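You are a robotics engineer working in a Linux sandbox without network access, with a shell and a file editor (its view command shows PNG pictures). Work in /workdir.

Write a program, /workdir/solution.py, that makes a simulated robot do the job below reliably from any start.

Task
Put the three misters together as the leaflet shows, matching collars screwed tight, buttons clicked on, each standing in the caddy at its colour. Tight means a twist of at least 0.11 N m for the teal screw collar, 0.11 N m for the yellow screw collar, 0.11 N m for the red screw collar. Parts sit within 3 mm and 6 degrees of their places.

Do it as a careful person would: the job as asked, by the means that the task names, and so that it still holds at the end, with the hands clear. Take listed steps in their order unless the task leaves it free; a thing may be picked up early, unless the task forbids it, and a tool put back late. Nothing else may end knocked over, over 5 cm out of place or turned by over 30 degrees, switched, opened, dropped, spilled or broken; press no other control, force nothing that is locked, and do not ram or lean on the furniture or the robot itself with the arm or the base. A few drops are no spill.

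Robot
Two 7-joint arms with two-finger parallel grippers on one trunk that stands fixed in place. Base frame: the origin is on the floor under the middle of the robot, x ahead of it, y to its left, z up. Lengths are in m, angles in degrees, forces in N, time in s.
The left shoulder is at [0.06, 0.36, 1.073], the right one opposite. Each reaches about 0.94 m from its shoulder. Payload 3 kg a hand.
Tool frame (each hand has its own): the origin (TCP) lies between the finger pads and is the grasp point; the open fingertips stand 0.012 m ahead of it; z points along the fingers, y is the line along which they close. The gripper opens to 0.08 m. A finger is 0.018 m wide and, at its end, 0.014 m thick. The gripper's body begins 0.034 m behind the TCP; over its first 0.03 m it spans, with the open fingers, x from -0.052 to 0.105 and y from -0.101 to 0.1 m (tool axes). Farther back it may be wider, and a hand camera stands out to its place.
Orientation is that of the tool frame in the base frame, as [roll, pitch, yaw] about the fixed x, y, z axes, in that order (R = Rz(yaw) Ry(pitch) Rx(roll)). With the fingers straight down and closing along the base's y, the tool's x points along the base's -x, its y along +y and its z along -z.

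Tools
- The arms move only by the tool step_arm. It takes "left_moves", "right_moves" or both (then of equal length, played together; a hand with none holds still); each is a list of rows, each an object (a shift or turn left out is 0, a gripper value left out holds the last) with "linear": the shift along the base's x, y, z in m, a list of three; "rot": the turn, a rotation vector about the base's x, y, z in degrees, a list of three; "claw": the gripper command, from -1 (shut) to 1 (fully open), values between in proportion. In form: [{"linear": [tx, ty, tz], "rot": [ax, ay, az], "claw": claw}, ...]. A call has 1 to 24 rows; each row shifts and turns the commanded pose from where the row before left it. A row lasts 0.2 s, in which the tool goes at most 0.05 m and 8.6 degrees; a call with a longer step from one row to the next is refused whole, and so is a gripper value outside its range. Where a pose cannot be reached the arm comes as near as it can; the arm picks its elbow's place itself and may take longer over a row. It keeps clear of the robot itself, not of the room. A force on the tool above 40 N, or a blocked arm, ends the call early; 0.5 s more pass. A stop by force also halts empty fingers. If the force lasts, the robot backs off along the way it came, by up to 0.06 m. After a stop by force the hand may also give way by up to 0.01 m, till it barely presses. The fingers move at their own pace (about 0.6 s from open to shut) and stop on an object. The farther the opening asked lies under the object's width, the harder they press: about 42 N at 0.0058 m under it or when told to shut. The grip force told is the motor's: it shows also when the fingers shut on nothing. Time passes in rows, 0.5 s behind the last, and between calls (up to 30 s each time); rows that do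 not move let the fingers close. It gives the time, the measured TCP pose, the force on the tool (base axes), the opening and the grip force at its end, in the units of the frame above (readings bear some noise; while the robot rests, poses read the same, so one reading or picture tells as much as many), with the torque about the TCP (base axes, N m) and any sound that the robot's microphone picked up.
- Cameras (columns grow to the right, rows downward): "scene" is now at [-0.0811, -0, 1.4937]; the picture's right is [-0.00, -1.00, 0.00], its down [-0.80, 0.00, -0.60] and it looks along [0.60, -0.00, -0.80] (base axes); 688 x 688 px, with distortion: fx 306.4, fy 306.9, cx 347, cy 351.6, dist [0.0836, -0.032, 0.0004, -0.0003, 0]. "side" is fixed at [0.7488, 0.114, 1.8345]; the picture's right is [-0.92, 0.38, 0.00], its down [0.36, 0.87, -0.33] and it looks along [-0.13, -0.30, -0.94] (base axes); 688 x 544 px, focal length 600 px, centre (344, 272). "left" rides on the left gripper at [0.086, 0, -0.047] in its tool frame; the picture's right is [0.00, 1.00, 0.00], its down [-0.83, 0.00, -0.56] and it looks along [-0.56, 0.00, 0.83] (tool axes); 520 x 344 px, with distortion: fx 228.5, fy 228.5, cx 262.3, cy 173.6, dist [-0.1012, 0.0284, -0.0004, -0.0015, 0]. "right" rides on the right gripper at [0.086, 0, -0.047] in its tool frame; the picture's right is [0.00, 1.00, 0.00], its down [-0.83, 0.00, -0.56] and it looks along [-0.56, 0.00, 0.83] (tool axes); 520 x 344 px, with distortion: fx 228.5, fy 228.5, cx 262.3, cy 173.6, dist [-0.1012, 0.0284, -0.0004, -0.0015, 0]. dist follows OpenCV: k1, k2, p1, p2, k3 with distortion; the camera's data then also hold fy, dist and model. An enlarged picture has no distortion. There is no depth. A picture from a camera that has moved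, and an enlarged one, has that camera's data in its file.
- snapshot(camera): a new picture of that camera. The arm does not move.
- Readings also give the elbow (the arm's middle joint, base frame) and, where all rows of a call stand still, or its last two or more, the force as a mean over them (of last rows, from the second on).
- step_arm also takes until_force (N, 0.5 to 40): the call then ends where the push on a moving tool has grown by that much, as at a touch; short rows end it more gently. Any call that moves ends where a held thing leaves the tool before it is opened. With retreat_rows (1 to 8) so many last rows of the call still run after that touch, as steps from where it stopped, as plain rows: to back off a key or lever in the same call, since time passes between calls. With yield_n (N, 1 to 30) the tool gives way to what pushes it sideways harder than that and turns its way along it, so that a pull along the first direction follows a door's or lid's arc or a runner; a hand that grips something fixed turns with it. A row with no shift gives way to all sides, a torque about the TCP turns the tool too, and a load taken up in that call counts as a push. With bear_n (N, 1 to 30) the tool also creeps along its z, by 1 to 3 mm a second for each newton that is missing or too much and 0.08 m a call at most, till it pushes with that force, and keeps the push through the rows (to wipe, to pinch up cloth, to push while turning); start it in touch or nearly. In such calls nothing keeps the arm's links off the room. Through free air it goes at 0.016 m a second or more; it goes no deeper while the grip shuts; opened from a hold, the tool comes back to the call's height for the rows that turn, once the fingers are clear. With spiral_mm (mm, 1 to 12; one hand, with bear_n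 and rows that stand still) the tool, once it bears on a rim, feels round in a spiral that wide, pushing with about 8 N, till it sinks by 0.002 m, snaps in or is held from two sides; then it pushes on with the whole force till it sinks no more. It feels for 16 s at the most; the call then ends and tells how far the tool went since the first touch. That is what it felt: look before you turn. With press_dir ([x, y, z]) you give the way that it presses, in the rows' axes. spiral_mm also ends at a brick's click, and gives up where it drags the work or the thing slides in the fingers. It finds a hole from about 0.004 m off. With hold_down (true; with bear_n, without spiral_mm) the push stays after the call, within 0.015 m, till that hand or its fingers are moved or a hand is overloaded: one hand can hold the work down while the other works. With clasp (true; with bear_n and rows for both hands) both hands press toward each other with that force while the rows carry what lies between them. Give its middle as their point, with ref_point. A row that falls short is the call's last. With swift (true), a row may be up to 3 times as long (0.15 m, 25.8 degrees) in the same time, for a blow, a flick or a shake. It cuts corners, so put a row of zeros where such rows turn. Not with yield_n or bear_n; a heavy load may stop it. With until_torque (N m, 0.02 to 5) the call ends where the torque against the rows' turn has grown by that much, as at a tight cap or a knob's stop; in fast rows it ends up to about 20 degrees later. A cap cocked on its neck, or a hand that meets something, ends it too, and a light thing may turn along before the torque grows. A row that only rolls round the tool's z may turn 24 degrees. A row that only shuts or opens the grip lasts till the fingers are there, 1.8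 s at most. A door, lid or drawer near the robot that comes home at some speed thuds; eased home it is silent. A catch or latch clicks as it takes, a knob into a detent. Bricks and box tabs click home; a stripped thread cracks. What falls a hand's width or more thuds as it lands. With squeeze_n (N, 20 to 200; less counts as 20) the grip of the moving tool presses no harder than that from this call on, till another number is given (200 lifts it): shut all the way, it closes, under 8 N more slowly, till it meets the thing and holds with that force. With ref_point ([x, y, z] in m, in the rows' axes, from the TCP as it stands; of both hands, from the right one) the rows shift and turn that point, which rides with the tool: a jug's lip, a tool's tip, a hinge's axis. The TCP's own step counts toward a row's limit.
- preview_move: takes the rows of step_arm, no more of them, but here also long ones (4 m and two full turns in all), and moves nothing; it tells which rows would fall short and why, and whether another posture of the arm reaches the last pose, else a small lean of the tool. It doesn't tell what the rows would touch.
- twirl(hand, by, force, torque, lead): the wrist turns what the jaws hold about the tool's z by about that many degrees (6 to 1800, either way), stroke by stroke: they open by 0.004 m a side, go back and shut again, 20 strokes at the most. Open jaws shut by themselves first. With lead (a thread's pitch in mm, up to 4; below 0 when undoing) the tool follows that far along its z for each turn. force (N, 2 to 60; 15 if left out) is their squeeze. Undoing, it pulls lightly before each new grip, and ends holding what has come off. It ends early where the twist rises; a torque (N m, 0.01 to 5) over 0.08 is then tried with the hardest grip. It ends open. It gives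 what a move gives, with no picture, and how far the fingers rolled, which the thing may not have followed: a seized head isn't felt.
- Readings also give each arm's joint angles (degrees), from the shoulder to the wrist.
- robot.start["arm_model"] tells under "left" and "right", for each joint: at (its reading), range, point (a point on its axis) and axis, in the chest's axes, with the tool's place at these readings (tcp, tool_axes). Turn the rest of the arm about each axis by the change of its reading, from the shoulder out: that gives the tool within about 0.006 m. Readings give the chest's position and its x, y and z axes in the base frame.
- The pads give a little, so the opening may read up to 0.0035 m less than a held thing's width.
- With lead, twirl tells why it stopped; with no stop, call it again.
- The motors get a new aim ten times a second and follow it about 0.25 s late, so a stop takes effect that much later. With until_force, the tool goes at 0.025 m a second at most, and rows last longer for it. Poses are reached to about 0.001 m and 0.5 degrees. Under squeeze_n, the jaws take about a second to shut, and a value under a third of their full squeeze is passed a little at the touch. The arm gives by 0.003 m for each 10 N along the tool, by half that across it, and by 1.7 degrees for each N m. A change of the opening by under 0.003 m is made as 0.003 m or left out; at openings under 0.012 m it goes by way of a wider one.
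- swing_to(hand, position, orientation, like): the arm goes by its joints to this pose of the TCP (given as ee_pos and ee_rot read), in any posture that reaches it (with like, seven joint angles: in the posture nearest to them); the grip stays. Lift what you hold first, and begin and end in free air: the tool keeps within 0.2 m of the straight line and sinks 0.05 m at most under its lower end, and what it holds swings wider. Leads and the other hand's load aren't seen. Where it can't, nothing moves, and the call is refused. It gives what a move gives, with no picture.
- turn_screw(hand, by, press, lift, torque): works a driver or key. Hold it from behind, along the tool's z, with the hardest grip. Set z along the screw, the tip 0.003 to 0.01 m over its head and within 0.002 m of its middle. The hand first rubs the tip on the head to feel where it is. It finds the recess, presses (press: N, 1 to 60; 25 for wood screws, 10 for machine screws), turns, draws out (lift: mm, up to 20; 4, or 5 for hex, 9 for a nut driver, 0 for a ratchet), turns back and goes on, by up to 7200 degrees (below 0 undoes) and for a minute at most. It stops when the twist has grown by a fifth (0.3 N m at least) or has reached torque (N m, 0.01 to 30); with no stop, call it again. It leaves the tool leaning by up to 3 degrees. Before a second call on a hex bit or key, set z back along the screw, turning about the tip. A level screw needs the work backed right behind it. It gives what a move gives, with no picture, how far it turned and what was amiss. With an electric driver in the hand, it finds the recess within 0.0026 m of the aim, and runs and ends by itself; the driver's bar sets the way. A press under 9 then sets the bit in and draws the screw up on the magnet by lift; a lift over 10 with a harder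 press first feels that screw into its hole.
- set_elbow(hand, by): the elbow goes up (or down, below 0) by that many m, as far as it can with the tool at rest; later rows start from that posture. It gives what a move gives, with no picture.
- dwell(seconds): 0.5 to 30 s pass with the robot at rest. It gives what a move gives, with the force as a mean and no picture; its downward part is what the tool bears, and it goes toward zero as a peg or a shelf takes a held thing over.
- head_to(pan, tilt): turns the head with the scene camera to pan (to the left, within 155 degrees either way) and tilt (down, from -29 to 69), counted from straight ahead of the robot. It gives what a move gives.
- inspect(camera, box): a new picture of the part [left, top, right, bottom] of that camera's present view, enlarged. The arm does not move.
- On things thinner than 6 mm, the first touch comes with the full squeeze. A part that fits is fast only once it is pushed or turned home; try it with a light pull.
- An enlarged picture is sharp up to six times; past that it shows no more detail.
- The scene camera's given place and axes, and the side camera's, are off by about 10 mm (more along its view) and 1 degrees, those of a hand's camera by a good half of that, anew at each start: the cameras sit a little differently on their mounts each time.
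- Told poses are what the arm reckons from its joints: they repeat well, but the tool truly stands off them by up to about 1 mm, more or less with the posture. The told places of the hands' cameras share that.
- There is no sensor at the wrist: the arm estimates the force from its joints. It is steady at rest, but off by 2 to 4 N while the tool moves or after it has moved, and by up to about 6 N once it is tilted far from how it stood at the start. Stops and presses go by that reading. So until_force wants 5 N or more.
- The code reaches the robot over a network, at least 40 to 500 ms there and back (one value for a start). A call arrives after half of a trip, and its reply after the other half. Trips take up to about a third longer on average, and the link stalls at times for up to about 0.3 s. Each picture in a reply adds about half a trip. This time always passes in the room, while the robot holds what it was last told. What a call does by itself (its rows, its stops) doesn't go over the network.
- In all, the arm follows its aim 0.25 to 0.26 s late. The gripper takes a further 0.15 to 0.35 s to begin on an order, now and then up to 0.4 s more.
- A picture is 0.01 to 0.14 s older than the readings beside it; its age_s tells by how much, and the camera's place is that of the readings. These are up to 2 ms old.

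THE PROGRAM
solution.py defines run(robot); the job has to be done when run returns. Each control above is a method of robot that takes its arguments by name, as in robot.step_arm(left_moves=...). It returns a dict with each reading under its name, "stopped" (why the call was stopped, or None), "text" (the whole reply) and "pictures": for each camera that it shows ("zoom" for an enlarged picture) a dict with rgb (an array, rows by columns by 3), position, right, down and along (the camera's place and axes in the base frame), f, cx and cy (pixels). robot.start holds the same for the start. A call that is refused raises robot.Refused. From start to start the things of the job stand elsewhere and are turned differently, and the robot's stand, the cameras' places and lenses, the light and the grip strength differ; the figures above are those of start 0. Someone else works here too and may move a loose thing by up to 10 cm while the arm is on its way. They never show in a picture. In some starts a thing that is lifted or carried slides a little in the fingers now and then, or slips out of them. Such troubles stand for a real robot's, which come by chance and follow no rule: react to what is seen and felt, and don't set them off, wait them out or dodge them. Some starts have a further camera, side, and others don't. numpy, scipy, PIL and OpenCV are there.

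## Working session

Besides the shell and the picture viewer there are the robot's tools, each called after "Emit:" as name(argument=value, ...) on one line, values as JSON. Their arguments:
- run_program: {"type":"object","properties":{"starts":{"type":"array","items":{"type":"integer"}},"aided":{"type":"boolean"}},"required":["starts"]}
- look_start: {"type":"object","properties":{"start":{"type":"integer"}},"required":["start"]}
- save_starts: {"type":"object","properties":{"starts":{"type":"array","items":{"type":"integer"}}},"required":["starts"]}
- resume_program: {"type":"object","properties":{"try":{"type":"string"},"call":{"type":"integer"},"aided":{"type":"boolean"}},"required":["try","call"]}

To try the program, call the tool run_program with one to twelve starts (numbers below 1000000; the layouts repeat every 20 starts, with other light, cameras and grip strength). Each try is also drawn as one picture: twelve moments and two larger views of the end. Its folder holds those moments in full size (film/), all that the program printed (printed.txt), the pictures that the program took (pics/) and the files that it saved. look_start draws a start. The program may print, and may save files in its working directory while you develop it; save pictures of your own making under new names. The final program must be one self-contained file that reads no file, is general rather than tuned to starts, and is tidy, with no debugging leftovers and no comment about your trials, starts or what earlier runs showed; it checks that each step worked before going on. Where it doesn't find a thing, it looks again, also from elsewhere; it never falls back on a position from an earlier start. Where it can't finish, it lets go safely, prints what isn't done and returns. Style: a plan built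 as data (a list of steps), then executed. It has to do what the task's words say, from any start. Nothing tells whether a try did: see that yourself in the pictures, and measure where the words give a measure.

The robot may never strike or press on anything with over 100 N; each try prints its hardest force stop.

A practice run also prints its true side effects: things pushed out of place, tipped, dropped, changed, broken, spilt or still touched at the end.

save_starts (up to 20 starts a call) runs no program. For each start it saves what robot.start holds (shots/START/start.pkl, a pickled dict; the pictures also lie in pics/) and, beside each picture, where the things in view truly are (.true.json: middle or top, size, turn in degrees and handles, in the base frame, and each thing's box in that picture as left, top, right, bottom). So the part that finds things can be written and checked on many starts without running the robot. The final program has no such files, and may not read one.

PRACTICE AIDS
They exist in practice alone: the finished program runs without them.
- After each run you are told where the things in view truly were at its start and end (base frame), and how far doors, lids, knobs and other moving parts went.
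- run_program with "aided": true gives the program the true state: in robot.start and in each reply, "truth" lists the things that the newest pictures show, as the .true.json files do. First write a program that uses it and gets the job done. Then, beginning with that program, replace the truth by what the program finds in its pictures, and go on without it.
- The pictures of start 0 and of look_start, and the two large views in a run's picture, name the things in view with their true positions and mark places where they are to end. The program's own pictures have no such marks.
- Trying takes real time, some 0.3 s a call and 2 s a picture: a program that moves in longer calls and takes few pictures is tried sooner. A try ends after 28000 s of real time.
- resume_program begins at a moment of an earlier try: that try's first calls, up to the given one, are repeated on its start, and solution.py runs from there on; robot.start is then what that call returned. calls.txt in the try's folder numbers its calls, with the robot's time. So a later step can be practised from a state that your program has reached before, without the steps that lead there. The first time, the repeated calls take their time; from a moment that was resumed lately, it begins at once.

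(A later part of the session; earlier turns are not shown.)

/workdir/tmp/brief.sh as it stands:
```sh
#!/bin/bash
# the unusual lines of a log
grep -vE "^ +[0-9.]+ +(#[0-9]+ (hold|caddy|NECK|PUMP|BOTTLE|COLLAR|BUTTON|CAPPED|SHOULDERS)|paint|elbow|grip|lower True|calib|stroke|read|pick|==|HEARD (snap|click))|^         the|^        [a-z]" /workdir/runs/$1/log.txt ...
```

```bash
cd /workdir; tmp/brief.sh 034_start209 220 | tail -150
```

```text
 0.0 TODO {('pump', 'yellow'), ('button', 'red')}
 136.8 STOP step_arm stopped in row 2 (left hand): the held thing left the tool; the commanded pose is now the measured one
stand the teal bottle in the caddy: the left arm was stopped: stopped in row 2 (left hand): the held thing left the tool; the commanded pose is now the measured one
 136.8 joints right [-20 -42 -4 134 -2 87 -23] [ 349.6 -500.7 1220.7] h 0 t -0
 136.8 joints left [ 36 44 7 73 -5 62 -42] [ 618.1 -134.3 929.5] h -87 t 0
 136.8 LOST the teal mister's bottle [ 618.1 -134.3 929.5] [79.9, 0.0]
 208.7 LOST the teal mister's bottle [ 618.1 -134.3 929.5] [79.9, 79.9]
 261.2 #33-40 fallen 0.97 guess [ 614.8 -135.6 853.8] mid [ 615.3 -135.5 849.6] lean 0 bearing -18 ('teal mister bottle', [0.616, -0.135, 0.849], 0)
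 451.7 TEST DROP the yellow mister's pump [ 514.7 91.6 1026. ]
 453.0 HEARD thud
put a pump into the yellow bottle: test drop
 455.4 joints right [ 24 19 23 100 -8 61 -40] [ 514.7 91.6 1026.1] h 90 t -0
 455.4 joints left [-12 -43 -8 135 -6 87 -18] [ 351.3 499.1 1219.7] h -0 t -0
 455.4 LOST the yellow mister's pump [ 514.7 91.6 1026.1] [0.0, 79.9]
 520.6 LOST the yellow mister's pump [ 514.7 91.6 1026.1] [79.9, 79.9]
 560.2 #71-75 fallen 0.76 guess [528. 69. 839.4] mid [526. 70.4 836.7] lean 81 bearing -63 ('spray pump', [0.526, 0.07, 0.837], 80)
 560.2 rescue right 10.7 open 32 at 21 grip [550.4 23.3 850.2] h -63 t -21 lean 81 end (array([566.6, 77.4, 907. ]), 'h 106 t 60')
 560.2 rescue left 11.0 open 32 at 21 grip [550.4 23.3 850.2] h -63 t -21 lean 81 end (array([566.6, 77.4, 907. ]), 'h -84 t 60')
 560.2 rescue right 10.7 open 32 at 21 grip [550.4 23.3 850.2] h -63 t -21 lean 81 end (array([566.6, 77.4, 907. ]), 'h 116 t 60')
 560.2 rescue left 11.1 open 32 at 22 grip [550.8 22.6 850.4] h -63 t -31 lean 81 end (array([566.6, 77.4, 907. ]), 'h -94 t 50')
 611.7 LOST the yellow mister's pump [ 568.3 72.4 1034.7] [10.9, 79.9]
 697.5 LOST the yellow mister's pump [ 568.3 72.4 1034.7] [79.9, 79.9]
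 738.9 #90-94 fallen 0.44 guess [435. 112.5 867. ] mid [427. 109.5 856.2] lean 11 bearing 23 ('spray pump', [0.468, 0.143, 0.867], 0)
 765.0 #95-99 fallen 0.93 guess [566.6 77.4 874. ] mid [568.1 76.8 874.1] lean 1 bearing -162 ('spray pump', [0.568, 0.077, 0.874], 0)
 1089.5 twist [22 32] rel -1 rel -8 hand -10
 1304.4 twist [14 10 36 41] rel -37 rel -44 hand -20
 1527.6 twist [14 8 16 52 17 67] rel -159 rel -168 hand -30
 1667.6 TEST DROP the red mister's button [426.7 41.4 967.9]
 1669.0 HEARD thud
click a button onto the red mister: test drop
 1671.6 joints right [ 22 2 24 136 2 27 -13] [426.6 41.4 967.9] h 58 t 14
 1671.6 joints left [-17 -43 -5 135 -3 87 -21] [ 349.7 498.8 1220. ] h -0 t 0
 1671.6 LOST the red mister's button [426.6 41.4 967.9] [0.0, 79.9]
 1741.4 LOST the red mister's button [426.6 41.4 967.9] [79.9, 79.9]
 1774.0 #171-175 fallen 0.81 guess [426.8 41.7 808.3] mid [426.9 41.2 807.7] lean 1 bearing -92 ('spray button', [0.427, 0.041, 0.807], 0)
 1774.0 rescue right inf open 27 at 18 grip [426.9 41.3 817.8] h 243 t -50 lean 0 end None
 1774.0 rescue left inf open 27 at 18 grip [426.9 41.3 817.8] h 64 t -50 lean 0 end None
 1774.0 rescue right inf open 27 at 18 grip [426.9 41.3 817.8] h 243 t -50 lean 0 end None
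 1774.0 rescue left inf open 27 at 18 grip [426.9 41.3 817.8] h 64 t -50 lean 0 end None
 1774.0 rescue right inf open 27 at 18 grip [426.9 41.3 817.8] h 243 t -50 lean 0 end None
 1774.0 rescue left inf open 27 at 18 grip [426.9 41.3 817.8] h 64 t -50 lean 0 end None
click a button onto the red mister: no hand has room to take the red mister's button where it has fallen
 1774.0 joints right [-23 -42 -1 135 0 87 -24] [ 350.8 -498.9 1219.7] h 0 t 0
 1774.0 joints left [ 22 23 7 72 8 113 21] [ 540.6 60.3 1151. ] h -10 t -32
 1849.8 LOST the red mister's button [426.9 41.3 800.1] [79.9, 79.9]
 1882.2 #189-193 fallen 0.84 guess [426.7 41.1 808.8] mid [427.3 41.5 808.6] lean 1 bearing 73 ('spray button', [0.427, 0.041, 0.807], 0)
 1882.2 rescue right inf open 27 at 18 grip [427.3 41.5 818.7] h 243 t -50 lean 0 end None
 1882.2 rescue left inf open 27 at 18 grip [427.3 41.5 818.7] h 64 t -50 lean 0 end None
 1882.2 rescue right inf open 27 at 18 grip [427.3 41.5 818.7] h 243 t -50 lean 0 end None
 1882.2 rescue left inf open 27 at 18 grip [427.3 41.5 818.7] h 64 t -50 lean 0 end None
 1882.2 rescue right inf open 27 at 18 grip [427.3 41.5 818.7] h 243 t -50 lean 0 end None
 1882.2 rescue left inf open 27 at 18 grip [427.3 41.5 818.7] h 64 t -50 lean 0 end None
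click a button onto the red mister: no hand has room to take the red mister's button where it has fallen
 1882.2 joints right [ -4 -44 -13 134 -10 88 -14] [ 351. -500.3 1219.4] h -0 t -0
 1882.2 joints left [ 30 22 -3 74 13 112 22] [ 540.2 60.3 1149.4] h -5 t -32
Not done: click a button onto the red mister
 1901.1 end
```

```bash
cd /workdir; for s in 236 244 235 241 62; do echo "=========== $s"; tmp/brief.sh 034_start$s 200 | grep -v " joints " ; done
```

```text
=========== 236
 0.0 TODO {('pump', 'yellow'), ('body', 'yellow')}
 270.1 TEST DROP the yellow mister's pump [ 502.2 -46.7 1050.5]
 271.1 HEARD thud
put a pump into the yellow bottle: test drop
 273.4 LOST the yellow mister's pump [ 502.2 -46.7 1050.4] [0.0, 33.2]
 335.3 LOST the yellow mister's pump [ 502.2 -46.7 1050.4] [80.1, 80.1]
 374.5 #49-53 fallen 0.28 guess [415. 20. 867.] mid [430.4 18.7 882.8] lean 78 bearing 2 ('spray pump', [0.444, 0.053, 0.867], 0)
 413.2 #54-61 fallen 0.47 guess [537.9 -73.6 874. ] mid [528.9 -71. 864.3] lean 18 bearing -17 ('spray pump', [0.49, -0.027, 0.874], 0)
 457.2 #62-69 fallen 0.80 guess [ 461.9 -125.3 809.3] mid [ 462.8 -125.2 807.9] lean 85 bearing 167 ('spray pump', [0.462, -0.124, 0.807], 85)
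 457.2 rescue right 49.3 open 57 at -54 grip [ 484. -129.9 816.4] h 52 t 10 lean -85 end None
 457.2 rescue left 49.0 open 57 at -54 grip [ 484. -129.9 816.4] h 52 t 10 lean -85 end None
 457.2 rescue right 49.3 open 57 at -54 grip [ 484. -129.9 816.4] h 52 t 10 lean -85 end None
 457.2 rescue left 48.8 open 57 at -54 grip [ 484. -129.9 816.4] h 52 t 10 lean -85 end None
 475.2 SWING right [ 26 -54 -31 133 -25 95 3] [ -5 -44 -13 135 -9 88 -15]
put a pump into the yellow bottle: the left hand shut to 0.0 mm
 501.1 SWING left [ 33 -58 -34 133 -29 98 8] [ -5 -44 -13 135 -9 88 -14]
 551.5 LOST the yellow mister's pump [ 430.6 -118. 810.5] [80.1, 80.1]
 589.8 #83-87 fallen 0.30 guess [415. 20. 867.] mid [430.9 20.1 882.9] lean 77 bearing 1 ('spray pump', [0.444, 0.053, 0.867], 0)
 629.6 #88-95 fallen 0.56 guess [537.9 -73.6 874. ] mid [526.7 -77.3 867.3] lean 177 bearing 82 ('spray pump', [0.49, -0.027, 0.874], 0)
 668.9 #96-103 fallen 0.77 guess [ 457.5 -159.3 810.6] mid [ 459.5 -156.9 807.7] lean 85 bearing -163 ('spray pump', [0.458, -0.156, 0.807], 85)
 668.9 rescue right 7.1 open 23 at 18 grip [ 411.5 -171.9 817.6] h 197 t -25 lean 85 end (array([537.9, -73.6, 907. ]), 'h 66 t 60')
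 668.9 rescue left 6.8 open 23 at 19 grip [ 410.2 -172.3 817.6] h -163 t -45 lean 85 end (array([537.9, -73.6, 907. ]), 'h -127 t 40')
 668.9 rescue right 6.7 open 23 at 19 grip [ 410.2 -172.3 817.6] h 197 t -45 lean 85 end (array([537.9, -73.6, 907. ]), 'h 76 t 40')
 668.9 rescue left 7.2 open 23 at 18 grip [ 411. -172.1 817.7] h -163 t -30 lean 85 end (array([537.9, -73.6, 907. ]), 'h -137 t 55')
 707.9 LOST the yellow mister's pump [ 536.9 -77.5 1033. ] [10.9, 80.1]
 769.0 LOST the yellow mister's pump [ 536.9 -77.5 1033. ] [79.7, 80.1]
 808.5 #118-122 fallen 0.25 guess [415. 20. 867.] mid [418.3 14.1 872.2] lean 76 bearing -1 ('spray pump', [0.444, 0.053, 0.867], 0)
 846.6 #123-130 fallen 0.90 guess [537.9 -73.6 874. ] mid [537.7 -72.6 874.1] lean 1 bearing -28 ('spray pump', [0.537, -0.072, 0.874], 0)
 1152.3 twist [27 19] rel 156 rel 149 hand -10
 1222.7 lower False h 225 [ 0.9 -0. 6.8] [0.1 1.6 1.1]
 1359.6 twist [13 13 20 50] rel 84 rel 78 hand -20
 1553.9 twist [38 15 12 4 31] rel 64 rel 57 hand -25
All three misters are put together and stand in the caddy.
 1694.1 end
=========== 244
 0.0 TODO {('body', 'yellow'), ('button', 'teal')}
 571.0 twist [11 8 28 40] rel 40 rel 33 hand -20
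 649.1 SWING right [ 30 -55 -33 132 -27 97 6] [ -5 -44 -13 134 -9 88 -15]
 719.9 TEST DROP the yellow mister's body [654.2 126.1 959.7]
twist the yellow collar tight: test drop
 724.6 LOST the yellow mister's body [654.2 126.1 960. ] [47.7, 0.0]
 785.9 LOST the yellow mister's body [654.2 126.1 960. ] [79.9, 79.9]
 821.4 #85-89 fallen 0.88 guess [655.2 126.8 860.3] mid [658.5 127.6 870. ] lean 1 bearing -59 ('yellow mister bottle', [0.659, 0.128, 0.857], 0)
 871.3 twist [22 40] rel 116 rel 109 hand -10
 1110.1 twist [20 23] rel -41 rel -45 hand -10
 1164.3 TEST DROP the teal mister's button [589.8 45. 917. ]
 1165.5 HEARD thud
click a button onto the teal mister: test drop
 1167.8 LOST the teal mister's button [589.9 45. 917.1] [79.9, 0.0]
 1233.1 LOST the teal mister's button [589.9 45. 917.1] [79.9, 79.9]
 1266.8 #121-125 fallen 0.89 guess [589.7 45.2 807.1] mid [589.9 45.2 808.7] lean 1 bearing 125 ('spray button', [0.59, 0.045, 0.807], 0)
All three misters are put together and stand in the caddy.
 1402.5 end
=========== 235
 0.0 TODO {('button', 'yellow'), ('collar', 'teal')}
 475.7 LOST the teal mister's collar [820. -90. 800.] [40.0, 80.0]
start the teal collar on its thread: the teal mister's collar is not where it was seen
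 542.0 LOST the teal mister's collar [820. -90. 800.] [80.0, 80.0]
 578.3 #70-74 fallen 0.94 guess [827.8 -37.6 810.7] mid [826.3 -37.3 809.2] lean 0 bearing -45 ('teal screw collar', [0.827, -0.037, 0.808], 0)
 578.3 rescue right 8.0 open 40 at 21 grip [826.3 -37.2 822.1] h 208 t -10 lean 0 end (array([ 595., -110., 800.]), 'h 80 t -10')
 578.3 rescue left inf open 40 at 18 grip [826.3 -37.2 818.3] h 78 t -50 lean 0 end None
 578.3 rescue right 8.3 open 40 at 21 grip [826.3 -37.2 822.1] h 208 t -10 lean 0 end (array([ 595., -110., 800.]), 'h 50 t -10')
 578.3 rescue left inf open 40 at 18 grip [826.3 -37.2 818.3] h 78 t -50 lean 0 end None
 635.5 LOST the teal mister's collar [ 593.8 -110.8 852. ] [27.8, 80.0]
 691.8 SWING right [ 25 -53 -31 133 -24 95 2] [ -5 -44 -13 135 -9 88 -15]
 716.1 LOST the teal mister's collar [ 593.8 -110.8 852. ] [79.8, 80.0]
 765.5 #88-95 fallen 0.90 guess [ 595.4 -110.5 813.6] mid [ 595. -110.2 808.1] lean 0 bearing 29 ('teal screw collar', [0.594, -0.11, 0.808], 0)
 805.1 TEST DROP the teal mister's collar [628.7 18.5 954.3]
 806.4 HEARD thud
start the teal collar on its thread: test drop
 809.0 LOST the teal mister's collar [628.8 18.7 954.6] [0.0, 80.0]
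 879.5 LOST the teal mister's collar [628.8 18.7 954.6] [80.0, 80.0]
 915.9 #110-114 fallen 0.84 guess [629.1 18.5 846.1] mid [630. 19. 841.] lean 0 bearing -143 ('teal screw collar', [0.63, 0.019, 0.84], 0)
 1156.4 twist [12 20 52] rel -42 rel -48 hand -15
 1363.0 twist [-1 24 40] rel 59 rel 54 hand -15
 1619.9 twist [15 0 24 28] rel 102 rel 94 hand -20
 1718.3 TEST DROP the yellow mister's button [679.2 -90.2 916.3]
 1719.6 HEARD thud
click a button onto the yellow mister: test drop
 1722.4 LOST the yellow mister's button [679.1 -90.1 916.3] [0.0, 79.8]
 1789.7 LOST the yellow mister's button [679.1 -90.1 916.3] [80.0, 79.8]
 1838.0 #166-173 fallen 0.85 guess [613.3 -73.9 807.6] mid [614. -73.4 808.2] lean 91 bearing 163 ('spray button', [0.613, -0.073, 0.808], 90)
 1838.0 rescue right 14.8 open 27 at 16 grip [605.8 -70.8 820.9] h -17 t 26 lean -91 end (array([550., -65., 800.]), 'h 216 t -45')
 1838.0 rescue left 14.9 open 27 at 15 grip [606.5 -71. 817.3] h -17 t 21 lean -91 end (array([550., -65., 800.]), 'h -126 t -45')
 1838.0 rescue right 14.8 open 27 at 16 grip [605.8 -70.8 820.9] h -17 t 26 lean -91 end (array([550., -65., 800.]), 'h -64 t -45')
 1838.0 rescue left 14.9 open 27 at 16 grip [605.8 -70.8 820.9] h -17 t 26 lean -91 end (array([550., -65., 800.]), 'h -136 t -45')
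click a button onto the yellow mister: the right hand shut to 0.0 mm
 1930.9 LOST the yellow mister's button [621.3 -75.7 808.3] [80.0, 79.8]
 1977.3 #187-194 fallen 0.84 guess [622.4 -72.1 807.4] mid [623.3 -72.7 808.2] lean 88 bearing -157 ('spray button', [0.623, -0.073, 0.808], 88)
 1977.3 rescue right 11.6 open 27 at 18 grip [613.6 -76.7 820.8] h 203 t -48 lean 88 end (array([550., -65., 800.]), 'h 106 t 30')
 1977.3 rescue left 11.5 open 27 at 18 grip [613.6 -76.7 817.5] h -157 t -48 lean 88 end (array([550., -65., 800.]), 'h 34 t 30')
 1977.3 rescue right 10.7 open 27 at 18 grip [613.6 -76.7 817.5] h 203 t -48 lean 88 end (array([550., -65., 800.]), 'h 36 t 30')
 1977.3 rescue left 11.3 open 27 at 18 grip [613.6 -76.7 817.5] h -157 t -48 lean 88 end (array([550., -65., 800.]), 'h 64 t 30')
 2019.2 LOST the yellow mister's button [543.9 -69.2 850.4] [14.5, 79.8]
 2088.1 LOST the yellow mister's button [543.9 -69.2 850.4] [80.0, 79.8]
 2133.2 #208-215 fallen 0.95 guess [547.6 -66.7 808.7] mid [548.7 -66.4 807.1] lean 0 bearing 113 ('spray button', [0.548, -0.067, 0.807], 0)
All three misters are put together and stand in the caddy.
 2244.0 end
=========== 241
 0.0 TODO {('body', 'yellow'), ('collar', 'red')}
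 611.6 twist [34 51] rel -28 rel -37 hand -10
 779.7 TEST DROP the yellow mister's body [612.8 118.2 961.5]
twist the yellow collar tight: test drop
 784.3 LOST the yellow mister's body [612.5 118.3 961.4] [48.2, 0.0]
 849.4 LOST the yellow mister's body [612.5 118.3 961.4] [79.9, 79.9]
 886.8 #86-90 fallen 0.43 guess [610. 117.3 891.4] mid [615.9 120.7 889.5] lean 2 bearing -15 ('yellow mister bottle', [0.625, 0.137, 0.87], 28)
 914.1 #91-95 fallen 0.88 guess [621.7 137.1 880.3] mid [627.6 141.9 880.6] lean 28 bearing 61 ('yellow mister bottle', [0.625, 0.137, 0.87], 28)
 914.1 rescue right 2.3 open 40 at 105 grip [637.7 159.9 919.1] h 61 t 7 lean 28 end (array([490., 40., 800.]), 'h 88 t 35')
 914.1 rescue left 1.6 open 40 at 104 grip [637.4 159.3 917.8] h 61 t -18 lean 28 end (array([490., 40., 800.]), 'h -62 t 10')
 914.1 rescue right 2.3 open 40 at 105 grip [637.7 159.9 919.1] h 61 t 7 lean 28 end (array([490., 40., 800.]), 'h 88 t 35')
 914.1 rescue left 1.5 open 40 at 105 grip [637.6 159.8 918.9] h 61 t -3 lean 28 end (array([490., 40., 800.]), 'h -82 t 25')
 944.0 LOST the yellow mister's body [490.3 39.9 935.4] [79.9, 28.1]
 1006.5 LOST the yellow mister's body [490.3 39.9 935.4] [79.9, 79.9]
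 1036.1 #109-113 fallen 0.97 guess [489.2 42. 862.1] mid [490.4 40. 861.6] lean 0 bearing -18 ('yellow mister bottle', [0.49, 0.04, 0.849], 0)
 1078.6 twist [38 42] rel -70 rel -77 hand -10
 1124.1 TEST DROP the red mister's collar [626.8 1.8 919.6]
 1125.1 HEARD thud
start the red collar on its thread: test drop
 1127.4 LOST the red mister's collar [627.1 1.5 920. ] [79.9, 0.0]
 1194.6 LOST the red mister's collar [627.1 1.5 920. ] [79.9, 79.9]
 1225.4 #133-137 fallen 0.83 guess [600.7 24.6 816.3] mid [598.3 26.6 816.2] lean 139 bearing 133 ('red screw collar', [0.598, 0.027, 0.816], 140)
 1225.4 rescue right 50.5 open 45 at 4 grip [598.6 26.2 821.5] h 198 t -34 lean 139 end None
 1225.4 rescue left 50.7 open 45 at 4 grip [598.6 26.2 821.5] h -162 t -34 lean 139 end None
 1225.4 rescue right 50.6 open 45 at 4 grip [598.6 26.2 821.5] h 198 t -34 lean 139 end None
 1225.4 rescue left 50.6 open 45 at 4 grip [598.6 26.2 821.5] h -162 t -34 lean 139 end None
 1263.7 LOST the red mister's collar [495.3 40. 829.4] [79.9, 31.7]
 1331.3 LOST the red mister's collar [495.3 40. 829.4] [79.9, 79.6]
 1368.6 #151-155 fallen 0.92 guess [495.1 35.3 816.1] mid [494.3 35.1 814.5] lean 90 bearing 149 ('red screw collar', [0.495, 0.035, 0.814], 90)
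 1368.6 rescue right 11.2 open 40 at 17 grip [487.3 39.4 821. ] h -31 t 30 lean -90 end (array([565., -65., 800.]), 'h -25 t -45')
 1368.6 rescue left 11.5 open 40 at 17 grip [487.3 39.4 817.7] h -31 t 30 lean -90 end (array([565., -65., 800.]), 'h -95 t -45')
 1368.6 rescue right 11.3 open 40 at 17 grip [487.3 39.4 821. ] h -31 t 30 lean -90 end (array([565., -65., 800.]), 'h 25 t -45')
 1368.6 rescue left 11.6 open 40 at 17 grip [487.3 39.4 821. ] h -31 t 30 lean -90 end (array([565., -65., 800.]), 'h -135 t -45')
 1407.3 LOST the red mister's collar [568.1 -62.4 851.6] [27.7, 79.6]
 1460.0 SWING right [-139 63 142 132 -33 102 14] [ -5 -44 -13 135 -9 88 -15]
 1479.1 LOST the red mister's collar [568.1 -62.4 851.6] [79.6, 79.6]
 1521.9 #169-176 fallen 0.96 guess [563. -66.4 812.2] mid [563.9 -64.8 808.5] lean 0 bearing -145 ('red screw collar', [0.564, -0.065, 0.808], 0)
 1690.1 twist [13 50 30] rel -157 rel -164 hand -15
All three misters are put together and stand in the caddy.
 1855.4 end
=========== 62
 0.0 TODO {('body', 'red'), ('button', 'yellow')}
 580.4 twist [31 38] rel 102 rel 96 hand -10
 770.8 twist [33 31] rel -177 rel 176 hand -10
 811.3 LOST the red mister's collar [ 755. -207.5 800. ] [39.7, 80.0]
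start the red collar on its thread: the red mister's collar is not where it was seen
 874.3 LOST the red mister's collar [ 755. -207.5 800. ] [79.7, 80.0]
 917.3 #90-97 fallen 0.95 guess [ 796.4 -119.1 810. ] mid [ 797.8 -120.4 808.9] lean 0 bearing -132 ('red screw collar', [0.798, -0.12, 0.808], 0)
 1072.9 TEST DROP the red mister's body [ 662.7 -63.4 1033.7]
 1074.1 HEARD thud
twist the red collar tight: test drop
 1076.7 LOST the red mister's body [ 662.8 -63.5 1033.8] [0.0, 80.0]
 1137.6 LOST the red mister's body [ 662.8 -63.5 1033.8] [80.0, 80.0]
 1175.3 #117-121 fallen 0.91 guess [724.9 -11.9 833.8] mid [725. -12.2 832.8] lean 115 bearing 48 ('red mister bottle', [0.718, -0.02, 0.837], 115)
 1175.3 rescue right 35.0 open 51 at 35 grip [708.6 -30.2 844.3] h 48 t -5 lean 115 end None
 1175.3 rescue left 34.5 open 51 at 61 grip [724.9 -12.3 832.9] h -132 t 15 lean -115 end None
 1175.3 rescue right 34.9 open 51 at 35 grip [708.6 -30.2 844.3] h 48 t -10 lean 115 end None
 1175.3 rescue left 34.7 open 51 at 61 grip [724.9 -12.3 832.9] h -132 t 15 lean -115 end None
 1214.0 LOST the red mister's body [620. 157.9 836.4] [80.0, 38.7]
 1227.0 SWING left [ 23 -53 -30 133 -23 94 1] [ -5 -44 -13 134 -9 88 -15]
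 1280.3 LOST the red mister's body [620. 157.9 836.4] [80.0, 79.7]
 1318.5 #135-139 fallen 0.98 guess [616.9 159. 831.7] mid [618.8 157.6 820. ] lean 89 bearing -104 ('red mister bottle', [0.622, 0.169, 0.82], 90)
 1318.5 rescue right 33.8 open 51 at 61 grip [618.8 157.8 820. ] h 76 t -1 lean -89 end None
 1318.5 rescue left 33.7 open 51 at 61 grip [618.8 157.8 820. ] h 76 t -1 lean -89 end None
 1318.5 rescue right 33.7 open 51 at 61 grip [618.8 157.8 820. ] h 76 t -1 lean -89 end None
 1318.5 rescue left 33.8 open 51 at 61 grip [618.8 157.8 820. ] h 76 t -1 lean -89 end None
 1357.2 LOST the red mister's body [ 593.1 -204.2 835.7] [38.4, 79.7]
 1420.2 LOST the red mister's body [ 593.1 -204.2 835.7] [80.0, 79.7]
 1466.2 #153-160 fallen 0.91 guess [ 595.2 -203.7 820.8] mid [ 594.5 -203.8 819.9] lean 90 bearing -168 ('red mister bottle', [0.607, -0.202, 0.82], 90)
 1466.2 rescue right 4.8 open 40 at 105 grip [ 552.2 -212.5 820.1] h 192 t -40 lean 90 end (array([ 685., -200., 800.]), 'h 9 t 50')
 1466.2 rescue left 5.0 open 40 at 105 grip [ 551.9 -212.5 820.1] h -168 t -45 lean 90 end (array([625., 160., 800.]), 'h -14 t 45')
 1466.2 rescue right 4.8 open 40 at 105 grip [ 551.8 -212.6 820.1] h 192 t -50 lean 90 end (array([ 685., -200., 800.]), 'h 29 t 40')
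 1466.2 rescue left 4.9 open 40 at 104 grip [ 552.6 -212.4 820.1] h -168 t -35 lean 90 end (array([625., 160., 800.]), 'h -14 t 55')
 1507.4 LOST the red mister's body [ 686.1 -201.1 936.8] [28.2, 79.7]
 1570.8 LOST the red mister's body [ 686.1 -201.1 936.8] [80.0, 79.7]
 1619.7 #174-181 fallen 0.96 guess [ 687.3 -200.4 861.8] mid [ 685.9 -201.4 861.5] lean 0 bearing -135 ('red mister bottle', [0.686, -0.202, 0.849], 0)
 1674.8 twist [20 29] rel -4 rel -11 hand -10
 1762.7 TEST DROP the yellow mister's button [452.9 -48.4 883.5]
 1765.2 HEARD thud, thud
click a button onto the yellow mister: test drop
 1766.4 LOST the yellow mister's button [452.8 -48.3 883.4] [0.0, 80.0]
 1827.3 LOST the yellow mister's button [452.8 -48.3 883.4] [80.0, 80.0]
 1860.3 #204-208 fallen 0.00 guess [618. -22.9 931.6] mid [619.9 -22. 916.4] lean 170 bearing -101 ('spray button', [0.567, 0.019, 0.931], 0)
 1901.8 #209-216 fallen 0.32 guess [385.4 -61.6 945.2] mid [385.7 -58.5 943.3] lean 83 bearing -135 ('spray button', [0.459, -0.041, 0.807], 0)
 1935.7 #217-221 fallen 0.21 guess [372.5 -44.9 926.5] mid [393.8 -31.3 950.3] lean 87 bearing -45 ('spray button', [0.459, -0.041, 0.807], 0)
 1974.6 #222-229 fallen 0.32 guess [387.3 -61.2 970.7] mid [386.2 -55.6 961.8] lean 83 bearing -135 ('spray button', [0.459, -0.041, 0.807], 0)
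 2011.6 #230-237 fallen 0.12 guess [ 316.2 -279.7 917.3] mid [ 312.1 -285.1 913.3] lean 82 bearing -45 ('spray button', [0.459, -0.041, 0.807], 0)
click a button onto the yellow mister: the yellow mister's button is not to be seen
 2074.0 LOST the yellow mister's button [452.8 -48.3 883.4] [80.0, 80.0]
 2107.2 #251-255 fallen 0.00 guess [618. -22.9 931.6] mid [623.6 -22.4 914.1] lean 163 bearing -11 ('spray button', [0.567, 0.019, 0.931], 0)
 2148.9 #256-263 fallen 0.36 guess [388.2 -62.3 946.3] mid [386.7 -59. 941.8] lean 82 bearing -135 ('spray button', [0.459, -0.041, 0.807], 0)
 2185.3 #264-268 fallen 0.26 guess [373.6 -46.1 927.7] mid [385.4 -45.7 937.2] lean 92 bearing 135 ('spray button', [0.459, -0.041, 0.807], 0)
 2214.8 #269-273 fallen 0.13 guess [293.8 14.6 934.3] mid [301.2 8.1 938.2] lean 117 bearing 34 ('spray button', [0.459, -0.041, 0.807], 0)
 2239.5 #274-278 fallen 0.00 guess [265.4 -37.6 956.9] mid [260. -35.1 960.4] lean 173 bearing 68 ('spray button', [0.459, -0.041, 0.807], 0)
click a button onto the yellow mister: the yellow mister's button is not to be seen
Not done: click a button onto the yellow mister
 2295.2 end
```

```bash
cd /workdir; cat src/a_base.py src/b_view.py src/c_fit.py
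```

```text
"""Assemble three misters in their caddy: bottles, pumps, screw collars, buttons.

The two hand cameras survey the table and are calibrated on the caddy. The job is a
list of steps. Each step looks at its part and at the place where it goes, chooses an
arm and a way to hold the hand that clears everything else, and checks the result by
sight, by the height of the touch, by the twist or by the click.
"""
import copy
import itertools
from contextlib import contextmanager, suppress
from dataclasses import dataclass, field, replace

import cv2
import numpy as np
from scipy import ndimage
from scipy.optimize import least_squares
from scipy.spatial.transform import Rotation

MM = 0.001
UP = np.array([0.0, 0.0, 1.0])
COLOURS = ("teal", "yellow", "red")

# The workplace and the kit, in metres.
TABLE = 0.800
AREA = ((0.22, 1.06), (-0.50, 0.42))
PAIL_AREA = ((0.40, 1.00), (0.05, 0.65))
CADDY_SIZE = (0.1954, 0.0756, 0.032)
CADDY_FLOOR = TABLE + 0.008
HOLE_RADIUS, HOLE_PITCH, HOLE_BACK, DAB_FRONT = 0.021, 0.065, 0.008, 0.032
STAND_SIZE = (0.152, 0.064, 0.100)
STAND_TOP_WIDTH, PUMP_PITCH = 0.044, 0.045
PAIL_RADIUS, PAIL_HEIGHT = 0.085, 0.125
LEAFLET_SIZE = (0.420, 0.195, 0.265)
LEAFLET_LEAN, LEAFLET_BORDER, LEAFLET_VOTES = 0.575, 0.014, 25

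# How the work is done.
ATTEMPTS = 4
GOOD_FIT = 0.55             # share of a model's outline that has to lie on edges
SURE_FIT = 0.68             # with this share there is no need to look further
FAIR_FIT = 0.45             # the same for a part of a mister, which others partly hide
FULL_STRETCH = 0.714        # from shoulder to wrist
REST_POSTURE = [0, -43, 0, 135, 0, 87, 0]
LOOK_RISE = 0.045           # the hand looks from this far above a grip
AMPLE = 0.035               # more room than this is no better
AWKWARD = 6.0               # a grip that costs more is avoided
LAYING_DOWN = 30.0          # the cost of laying a fallen part down elsewhere before standing it up
TILTS = (0, -7, 7, -14, 14, -20, 20)
STEEP_TILTS = (*TILTS, 25, -30, -40, -45, -50)
ALL_TILTS = np.arange(-55.0, 61.0, 5.0)
SKEWS = (0, -20, 20, -40, 40, -65, 65, 90)
THREAD_TURN = 820           # degrees; the bottle turns along once its collar is down
SCREW_PRESS = 14            # N
TIGHT = 0.18                # N m: the 0.11 asked, and a margin for the noise of the readings

# Where each hand takes its pictures of the table: TCP, heading, tilt.
SURVEY = {
    "right": ((0.48, -0.40, 1.15, 20, 0), (0.52, -0.46, 1.15, 25, 0), (0.54, -0.34, 1.16, 15, 0),
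              (0.62, -0.28, 1.15, 60, -10), (0.66, -0.12, 1.14, 110, -15), (0.62, -0.02, 1.13, 0, -10),
              (0.60, 0.00, 1.13, -60, -10), (0.50, -0.06, 1.15, 0, -30)),
    "left": ((0.50, 0.22, 1.14, -30, -10), (0.60, 0.14, 1.13, -110, -10), (0.65, 0.07, 1.13, -50, -15),
             (0.56, 0.08, 1.13, 55, -10), (0.54, 0.06, 1.15, -10, -32)),
}


class Trouble(Exception):
    """A step did not go as it should."""


def unit(v):
    return v / np.maximum(np.linalg.norm(v, axis=-1, keepdims=True), 1e-12)


def turn(vector):
    """The rotation matrix of a rotation vector in degrees."""
    return Rotation.from_rotvec(np.array(vector, float), degrees=True).as_matrix()


def turn_between(start, end):
    return Rotation.from_matrix(end @ start.T).as_rotvec(degrees=True)


def wrap(angle):
    return (angle + 180.0) % 360.0 - 180.0


def bearing(v):
    return np.degrees(np.arctan2(v[1], v[0]))


def level(angle):
    """The level unit vector with this bearing."""
    return np.array([np.cos(np.radians(angle)), np.sin(np.radians(angle)), 0.0])


def at_height(point, z):
    return np.array([point[0], point[1], z])


def apart(a, b):
    """The level distance between two points."""
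    return float(np.hypot(a[0] - b[0], a[1] - b[1]))


def attitude(heading, tilt=0.0):
    """Tool axes with the camera looking along heading and the fingers tilted that way from down."""
    return turn([0, 0, heading]) @ turn([0, -tilt, 0]) @ np.diag([-1.0, 1.0, -1.0])


@dataclass(frozen=True)
class Pose:
    """A pose of the tool whose fingers close along a level line. The heading is not wrapped."""
    tcp: np.ndarray
    heading: float
    tilt: float = 0.0

    @property
    def axes(self):
        return attitude(self.heading, self.tilt)

    def shifted(self, shift):
        return Pose(self.tcp + shift, self.heading, self.tilt)

    def above(self, z):
        return Pose(at_height(self.tcp, max(z, self.tcp[2])), self.heading, self.tilt)

    def towards(self, goal, stride, swing):
        """The poses on the straight way to goal, in steps of at most stride and swing."""
        turns = np.array([goal.heading - self.heading, goal.tilt - self.tilt])
        count = int(max(np.linalg.norm(goal.tcp - self.tcp) / stride, np.linalg.norm(turns) / swing)) + 1
        return [Pose(self.tcp + k * (goal.tcp - self.tcp), *((self.heading, self.tilt) + k * turns))
                for k in np.arange(1, count + 1) / count]


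# ---------------------------------------------------------------------------- pictures

class Camera:
    """A hand camera: its place on the tool, the correction of that place, and its white."""

    def __init__(self, picture, tcp, axes):
        self.picture = picture
        self.place = axes.T @ (np.array(picture["position"]) - tcp)
        told = axes.T @ np.array([picture[k] for k in ("right", "down", "along")]).T
        self.axes = Rotation.from_matrix(told).as_matrix()
        self.correction, self.calibrated = np.zeros(6), False
        self.white = np.full(3, 180.0)

    def mount(self, correction=None):
        correction = self.correction if correction is None else correction
        return self.place + correction[:3], turn(correction[3:]) @ self.axes


class View:
    """A picture together with the pose of the hand that took it."""

    def __init__(self, picture, camera, tcp, axes, opening):
        self.rgb = np.ascontiguousarray(picture["rgb"])
        self.camera, self.tcp, self.axes, self.opening = camera, tcp, axes, opening
        self.focal = np.array([picture["f"], picture.get("fy", picture["f"])], float)
        self.centre = np.array([picture["cx"], picture["cy"]], float) - 0.5
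        dist = picture.get("dist")
        self.dist = np.zeros(5) if dist is None else np.array(dist, float)
        self.smooth = cv2.GaussianBlur(self.rgb.astype(np.float32), (0, 0), 0.8)
        self.light = cv2.GaussianBlur((self.rgb.astype(np.float32) / 255) ** 2.2, (0, 0), 0.8)
        self.open = np.ones(self.rgb.shape[:2], np.float32)
        for side in (-1, 1):
            corners = [(x, side * (opening / 2 + y), z)
                       for z, half, outer in ((0.0125, 0.009, 0.015), (-0.03, 0.011, 0.032))
                       for x in (-half, half) for y in (0, outer)]
            self.cover(tcp + np.array(corners) @ axes.T)

    def copy(self):
        """The same picture, in which other things can be marked as hidden."""
        twin = copy.copy(self)
        twin.open = self.open.copy()
        return twin

    def pose(self, correction=None):
        place, axes = self.camera.mount(correction)
        return self.tcp + self.axes @ place, self.axes @ axes

    @property
    def eye(self):
        return self.pose()[0]

    def project(self, points, correction=None):
        eye, axes = self.pose(correction)
        local = (points - eye) @ axes
        depth = np.maximum(local[..., 2], 1e-4)
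        x, y = local[..., 0] / depth, local[..., 1] / depth
        k1, k2, p1, p2, _ = self.dist
        r2 = np.minimum(x * x + y * y, 4.0)
        gain = 1 + k1 * r2 + k2 * r2 * r2
        bent = np.stack([x * gain + 2 * p1 * x * y + p2 * (r2 + 2 * x * x),
                         y * gain + p1 * (r2 + 2 * y * y) + 2 * p2 * x * y], -1)
        return np.clip(self.centre + self.focal * bent, -2e4, 2e4)

    def rays(self, pixels):
        flat = (pixels - self.centre) / self.focal
        flat = cv2.undistortPointsIter(flat[:, None], np.eye(3), self.dist, None, None,
                                       (cv2.TERM_CRITERIA_COUNT, 20, 0))[:, 0]
        return unit(np.c_[flat, np.ones(len(flat))] @ self.pose()[1].T)

    def scale(self, point):
        """Pixels per metre at that point."""
        eye, axes = self.pose()
        return self.focal[0] / max((point - eye) @ axes[:, 2], 0.02)

    def cover(self, points):
        """Mark what lies behind the convex hull of these points as hidden."""
        hull = cv2.convexHull(np.round(self.project(points)).astype(np.int32))
        cv2.fillConvexPoly(self.open, hull, 0.0)
        cv2.polylines(self.open, [hull], True, 0.0, 7)

    def classes(self):
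        """For each kind of surface, how much each pixel looks like it (0 to 1)."""
        rgb = self.smooth / self.camera.white.astype(np.float32)
        hue, saturation, value = cv2.split(cv2.cvtColor(rgb, cv2.COLOR_RGB2HSV))
        burnt = ramp(self.smooth[..., 0], 238, 252) * ramp(saturation, 0.1, 0.2)
        found = {}
        for name, (middle, width, sat, val) in SURFACES.items():
            off = wrap(hue - middle)
            off -= np.clip(off, 0, BURNT_HUE * burnt)
            found[name] = (ramp(np.abs(off), *width) * band(saturation + BURNT_SATURATION * burnt, *sat)
                           * band(value, *val)).astype(np.float32)
        ridge = cv2.morphologyEx(rgb[..., 2], cv2.MORPH_TOPHAT, cv2.getStructuringElement(cv2.MORPH_ELLIPSE, (15, 15)))
        return {**found, "white": found["pale"] * ramp(ridge / (rgb[..., 2] + 0.05), 0.03, 0.18)}


# Where the red of a warm colour is overexposed, its hue reads too high and its saturation too low.
BURNT_HUE, BURNT_SATURATION = 18, 0.06

# Hue with its spread, and the soft limits of saturation and of brightness against the table.
SURFACES = {
    "teal": (193, (26, 15), (0.15, 0.28, 2, 3), (0.05, 0.12, 2, 3)),
    "yellow": (42, (13, 9), (0.42, 0.55, 2, 3), (0.2, 0.32, 2, 3)),
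    "red": (356, (20, 13), (0.25, 0.4, 2, 3), (0.08, 0.18, 2, 3)),
    "blue": (215, (22, 12), (0.25, 0.4, 2, 3), (0.03, 0.06, 0.8, 1.0)),
    "wood": (31, (14, 8), (0.18, 0.28, 0.5, 0.6), (0.45, 0.65, 2, 3)),
    "dark": (0, (400, 200), (-2, -1, 0.2, 0.3), (-2, -1, 0.4, 0.55)),
    "pale": (0, (400, 200), (-2, -1, 0.15, 0.25), (0.4, 0.55, 9, 10)),
}


def ramp(value, zero, one):
    return np.clip((value - zero) / (one - zero), 0, 1)


def band(value, low_zero, low_one, high_one, high_zero):
    return ramp(value, low_zero, low_one) * ramp(value, high_zero, high_one)


def sample(image, pixels):
    pixels = np.asarray(pixels, np.float32)
    if pixels.size == 0:
        return np.zeros(0)
    grid = pixels if pixels.ndim == 3 else pixels[None]
    values = cv2.remap(image, grid[..., 0], grid[..., 1], cv2.INTER_LINEAR)
    return values if pixels.ndim == 3 else values[0]


# ---------------------------------------------------------------------------- outlines

def circle(radius, z, count):
    angle = np.linspace(0, 2 * np.pi, count, endpoint=False)
    return np.c_[radius * np.cos(angle), radius * np.sin(angle), np.full(count, z)]


@dataclass(frozen=True)
class Shape:
    """A round part: (radius, height) pairs in mm from the foot up, and the rims of holes in its ends.

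    A shape that is cut goes on below its lowest pair, so no edge shows there.
    """
    profile: tuple
    rims: tuple = ()
    cut: bool = False

    @property
    def height(self):
        return self.profile[-1][1] * MM

    @property
    def radius(self):
        return max(r for r, _ in self.profile) * MM

    @property
    def length(self):
        return self.height - self.profile[0][1] * MM

    @property
    def middle(self):
        return (self.height - self.length / 2) * UP

    @property
    def tipping(self):
        """The lean, in degrees, from which it no longer falls back onto its foot."""
        return np.degrees(np.arctan2(self.profile[0][0] * MM, self.length / 2))

    @property
    def shoulders(self):
        """A bottle, with what it bears, as it shows over the caddy."""
        return Shape(((self.radius / MM, 45.0), *self.profile[2:]), cut=True)

    def topped(self, height, top):
        """This shape with another standing on it at that height."""
        return Shape((*(pair for pair in self.profile if pair[1] * MM < height + 1e-6), *raised(top.profile, height / MM)))

    def rings(self):
        return np.array([circle(r * MM, z * MM, 48) for r, z in self.profile])

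    def slices(self):
        """Radius and height in m, at even steps from end to end."""
        radii, heights = np.array(self.profile).T * MM
        steps = np.linspace(heights[0] + 2 * MM, heights[-1] - 2 * MM, int(self.length / (6 * MM)) + 2)
        return np.c_[np.interp(steps, heights, radii), steps]

    def mask(self, view, foot, axes):
        mask = np.zeros(view.open.shape, np.float32)
        rings = np.round(view.project(foot + self.rings() @ axes.T) * 16).astype(np.int32)
        for pair in zip(rings, rings[1:]):
            cv2.fillConvexPoly(mask, cv2.convexHull(np.vstack(pair)), 1.0, shift=4)
        return mask

    def outline(self, view, foot, axes):
        """Points and tangents of the edges that show in the view, in the part's own frame."""
        eye = (view.eye - foot) @ axes
        points = [np.vstack([circle(r * MM, z * MM, int(4 * r) + 6) for r, z in self.profile[self.cut:]])]
        tangents = [np.cross(UP, points[0])]
        profile = np.array(self.profile) * MM
        for (r0, z0), (r1, z1) in zip(profile, profile[1:]):
            if z1 - z0 < 2 * MM:
                continue
            slope = (r1 - r0) / (z1 - z0)
            cosine = (r0 + slope * (eye[2] - z0)) / max(np.hypot(*eye[:2]), 1e-6)
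            for side in (-1, 1) if abs(cosine) < 1 else ():
                out = level(bearing(eye) + side * np.degrees(np.arccos(cosine)))
                z = np.linspace(z0, z1, min(int((z1 - z0) / MM / 1.2) + 2, 24))[1:-1, None]
                points.append((r0 + slope * (z - z0)) * out + z * UP)
                tangents.append(np.tile(slope * out + UP, (len(z), 1)))
        points, tangents = np.vstack(points), unit(np.vstack(tangents))
        pixels, normals = image_edges(view, foot + points @ axes.T, tangents @ axes.T)
        mask = self.mask(view, foot, axes)
        free = np.minimum(sample(mask, pixels + 1.6 * normals), sample(mask, pixels - 1.6 * normals))
        points, tangents = points[free < 0.3], tangents[free < 0.3]
        for r, z in self.rims:
            if eye[2] > z * MM > 0 or eye[2] < z == 0:
                rim = circle(r * MM, z * MM, 48)
                points, tangents = np.vstack([points, rim]), np.vstack([tangents, unit(np.cross(UP, rim))])
        return points, tangents


def raised(profile, by):
    return tuple((r, z + by) for r, z in profile)


SHOULDER = ((20.0, 73.4), (17.5, 79.0), (11.0, 84.0))
STEM = ((6.0, 14.5), (5.1, 15.8), (2.5, 15.8), (2.5, 22.5), (1.55, 23.9))
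BOTTLE = Shape(((19.0, 0), (20.0, 1.0), *SHOULDER, (11.0, 99.0)))
NECK = BOTTLE.shoulders
PUMP = Shape(((10.5, 0), (10.5, 2.0), (6.0, 2.0), *STEM))
WHOLE_PUMP = Shape(((1.5, -90.0), (1.5, -28.0), (5.5, -24.0), (5.5, 0), *PUMP.profile))
COLLAR = Shape(((14.5, 0), (14.5, 15.5), (13.0, 17.0)), rims=((11.7, 0), (7.0, 17.0)))
BUTTON = Shape(((7.95, 0), (7.95, 14.6), (7.35, 15.2)), rims=((2.7, 0),))


def capped(pump_height):
    """A collar with the stem of a pump whose flange lies this far above the collar's foot."""
    return Shape((*COLLAR.profile, (6.0, 17.0), *raised(STEM, pump_height / MM)))


CAPPED = capped(0.012)
MISTER = Shape((*BOTTLE.profile[:-1], (11.0, 87.0), *raised(CAPPED.profile, 87.0)))


def image_edges(view, points, tangents, correction=None):
    pixels = view.project(points, correction)
    along = unit(view.project(points + 0.2 * MM * tangents, correction) - pixels)
    return pixels, np.c_[along[:, 1], -along[:, 0]]


def best_shift(view, pixels, normals, reach):
    """The shift of an outline in the picture that lays it on the most edges."""
    step = max(reach / 14, 1.0)
    image = cv2.GaussianBlur(view.smooth, (0, 0), 0.7 * step)
    span = np.arange(-reach, reach + 0.01, step)
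    shifts = np.array([s for s in itertools.product(span, span) if np.hypot(*s) <= reach + 0.01])
    spots = pixels + shifts[:, None]
    change = np.linalg.norm(sample(image, spots + step * normals)
                            - sample(image, spots - step * normals), axis=2)
    score = (change / (change + 25) * sample(view.open, spots)).mean(1)
    return shifts[score.argmax()], step


def nearest_edges(view, pixels, normals, reach):
    """How far along each normal the clearest nearby edge lies, and how much it counts."""
    span = np.arange(-reach - 1, reach + 1.1, 0.5)
    values = sample(view.light, pixels[:, None] + span[:, None] * normals[:, None])
    change = np.linalg.norm(values[:, 2:] - values[:, :-2], axis=2)
    contrast = 116 * change[:, 1:-1] / (values[:, 2:-2].mean(2) + 0.01) ** 0.55
    span = span[1:-1]
    peak = (change[:, 1:-1] >= change[:, :-2]) & (change[:, 1:-1] > change[:, 2:])
    near = 1 - 0.5 * (span[1:-1] / reach) ** 2
    index = (contrast * peak * near).argmax(1)
    rows = np.arange(len(index))
    before, top, after = (change[rows, index + k] for k in range(3))
    fine = 0.25 * (before - after) / np.minimum(before - 2 * top + after, -1e-6)
    weight = ramp(contrast[rows, index], 1.5, 6.0) * peak[rows, index]
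    return span[index + 1] + np.clip(fine, -0.5, 0.5), weight


def align(views, outline, pose, start, spread, reach, correction=lambda x: None):
    """Fit the numbers x so that a model's edges lie on the pictures' edges.

    outline(view, x) gives edges in the model's frame, pose(x) that frame. The fit stays
    within about spread of start and looks for the model up to reach (m) away. Returns x
    and the share of the visible outline that has found an edge.
    """
    def shown(view, x):
        origin, axes = pose(x)
        points, tangents = outline(view, x)
        pixels, normals = image_edges(view, origin + points @ axes.T, tangents @ axes.T, correction(x))
        seen = sample(view.open, pixels) > 0.99
        return points[seen], pixels[seen], normals[seen]

    def misfit(x, pairs, scale):
        origin, axes = pose(x)
        gaps = [((view.project(origin + points @ axes.T, correction(x)) - goals) * normals).sum(1)
                * weight / scale for view, points, goals, normals, weight in pairs]
        gaps = np.concatenate(gaps)
        return np.r_[0.4 * np.sign(gaps) * np.sqrt(np.log1p(gaps ** 2)), (x - start) / spread]

    start, spread = np.array(start, float), np.array(spread, float)
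    x, window, share = start, None, 0.0
    for _ in range(6):
        pairs, steps, found = [], [], []
        for view in views:
            points, pixels, normals = shown(view, x)
            if len(points) < 12:
                continue
            if window is None:
                shift, step = best_shift(view, pixels, normals, reach * view.scale(pose(x)[0]))
                pixels = pixels + shift
                steps.append(step)
            offset, weight = nearest_edges(view, pixels, normals, window or 1.5 * step + 1)
            pairs.append((view, points, pixels + offset[:, None] * normals, normals, weight))
            found.append(weight * (np.abs(offset) < 1.3))
        if not pairs:
            return x, 0.0
        share = float(np.concatenate(found).mean())
        if window is None:
            x = least_squares(misfit, x, args=(pairs, 3.0 * max(steps)), x_scale=spread).x
            x = least_squares(misfit, x, args=(pairs, max(steps)), x_scale=spread).x
            window = 1.5 * max(steps) + 2
        else:
            x = least_squares(misfit, x, args=(pairs, window / 5), x_scale=spread).x
            window = max(0.6 * window, 2.5)
    return x, share


def fit_upright(view, shape, foot, reach, rise=0.1 * MM):
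    """Where near foot the shape stands, and the share of its outline that agrees."""
    axes = np.eye(3)
    return align([view], lambda v, x: shape.outline(v, x, axes), lambda x: (x, axes),
                 foot, (reach, reach, rise), reach)


def paint_share(view, shape, foot, axes, surface):
    """How much of the shape's place in the picture looks like that surface."""
    mask = shape.mask(view, foot, axes) * view.open
    return float((view.classes()[surface] * mask).sum() / (mask.sum() + 1))
```

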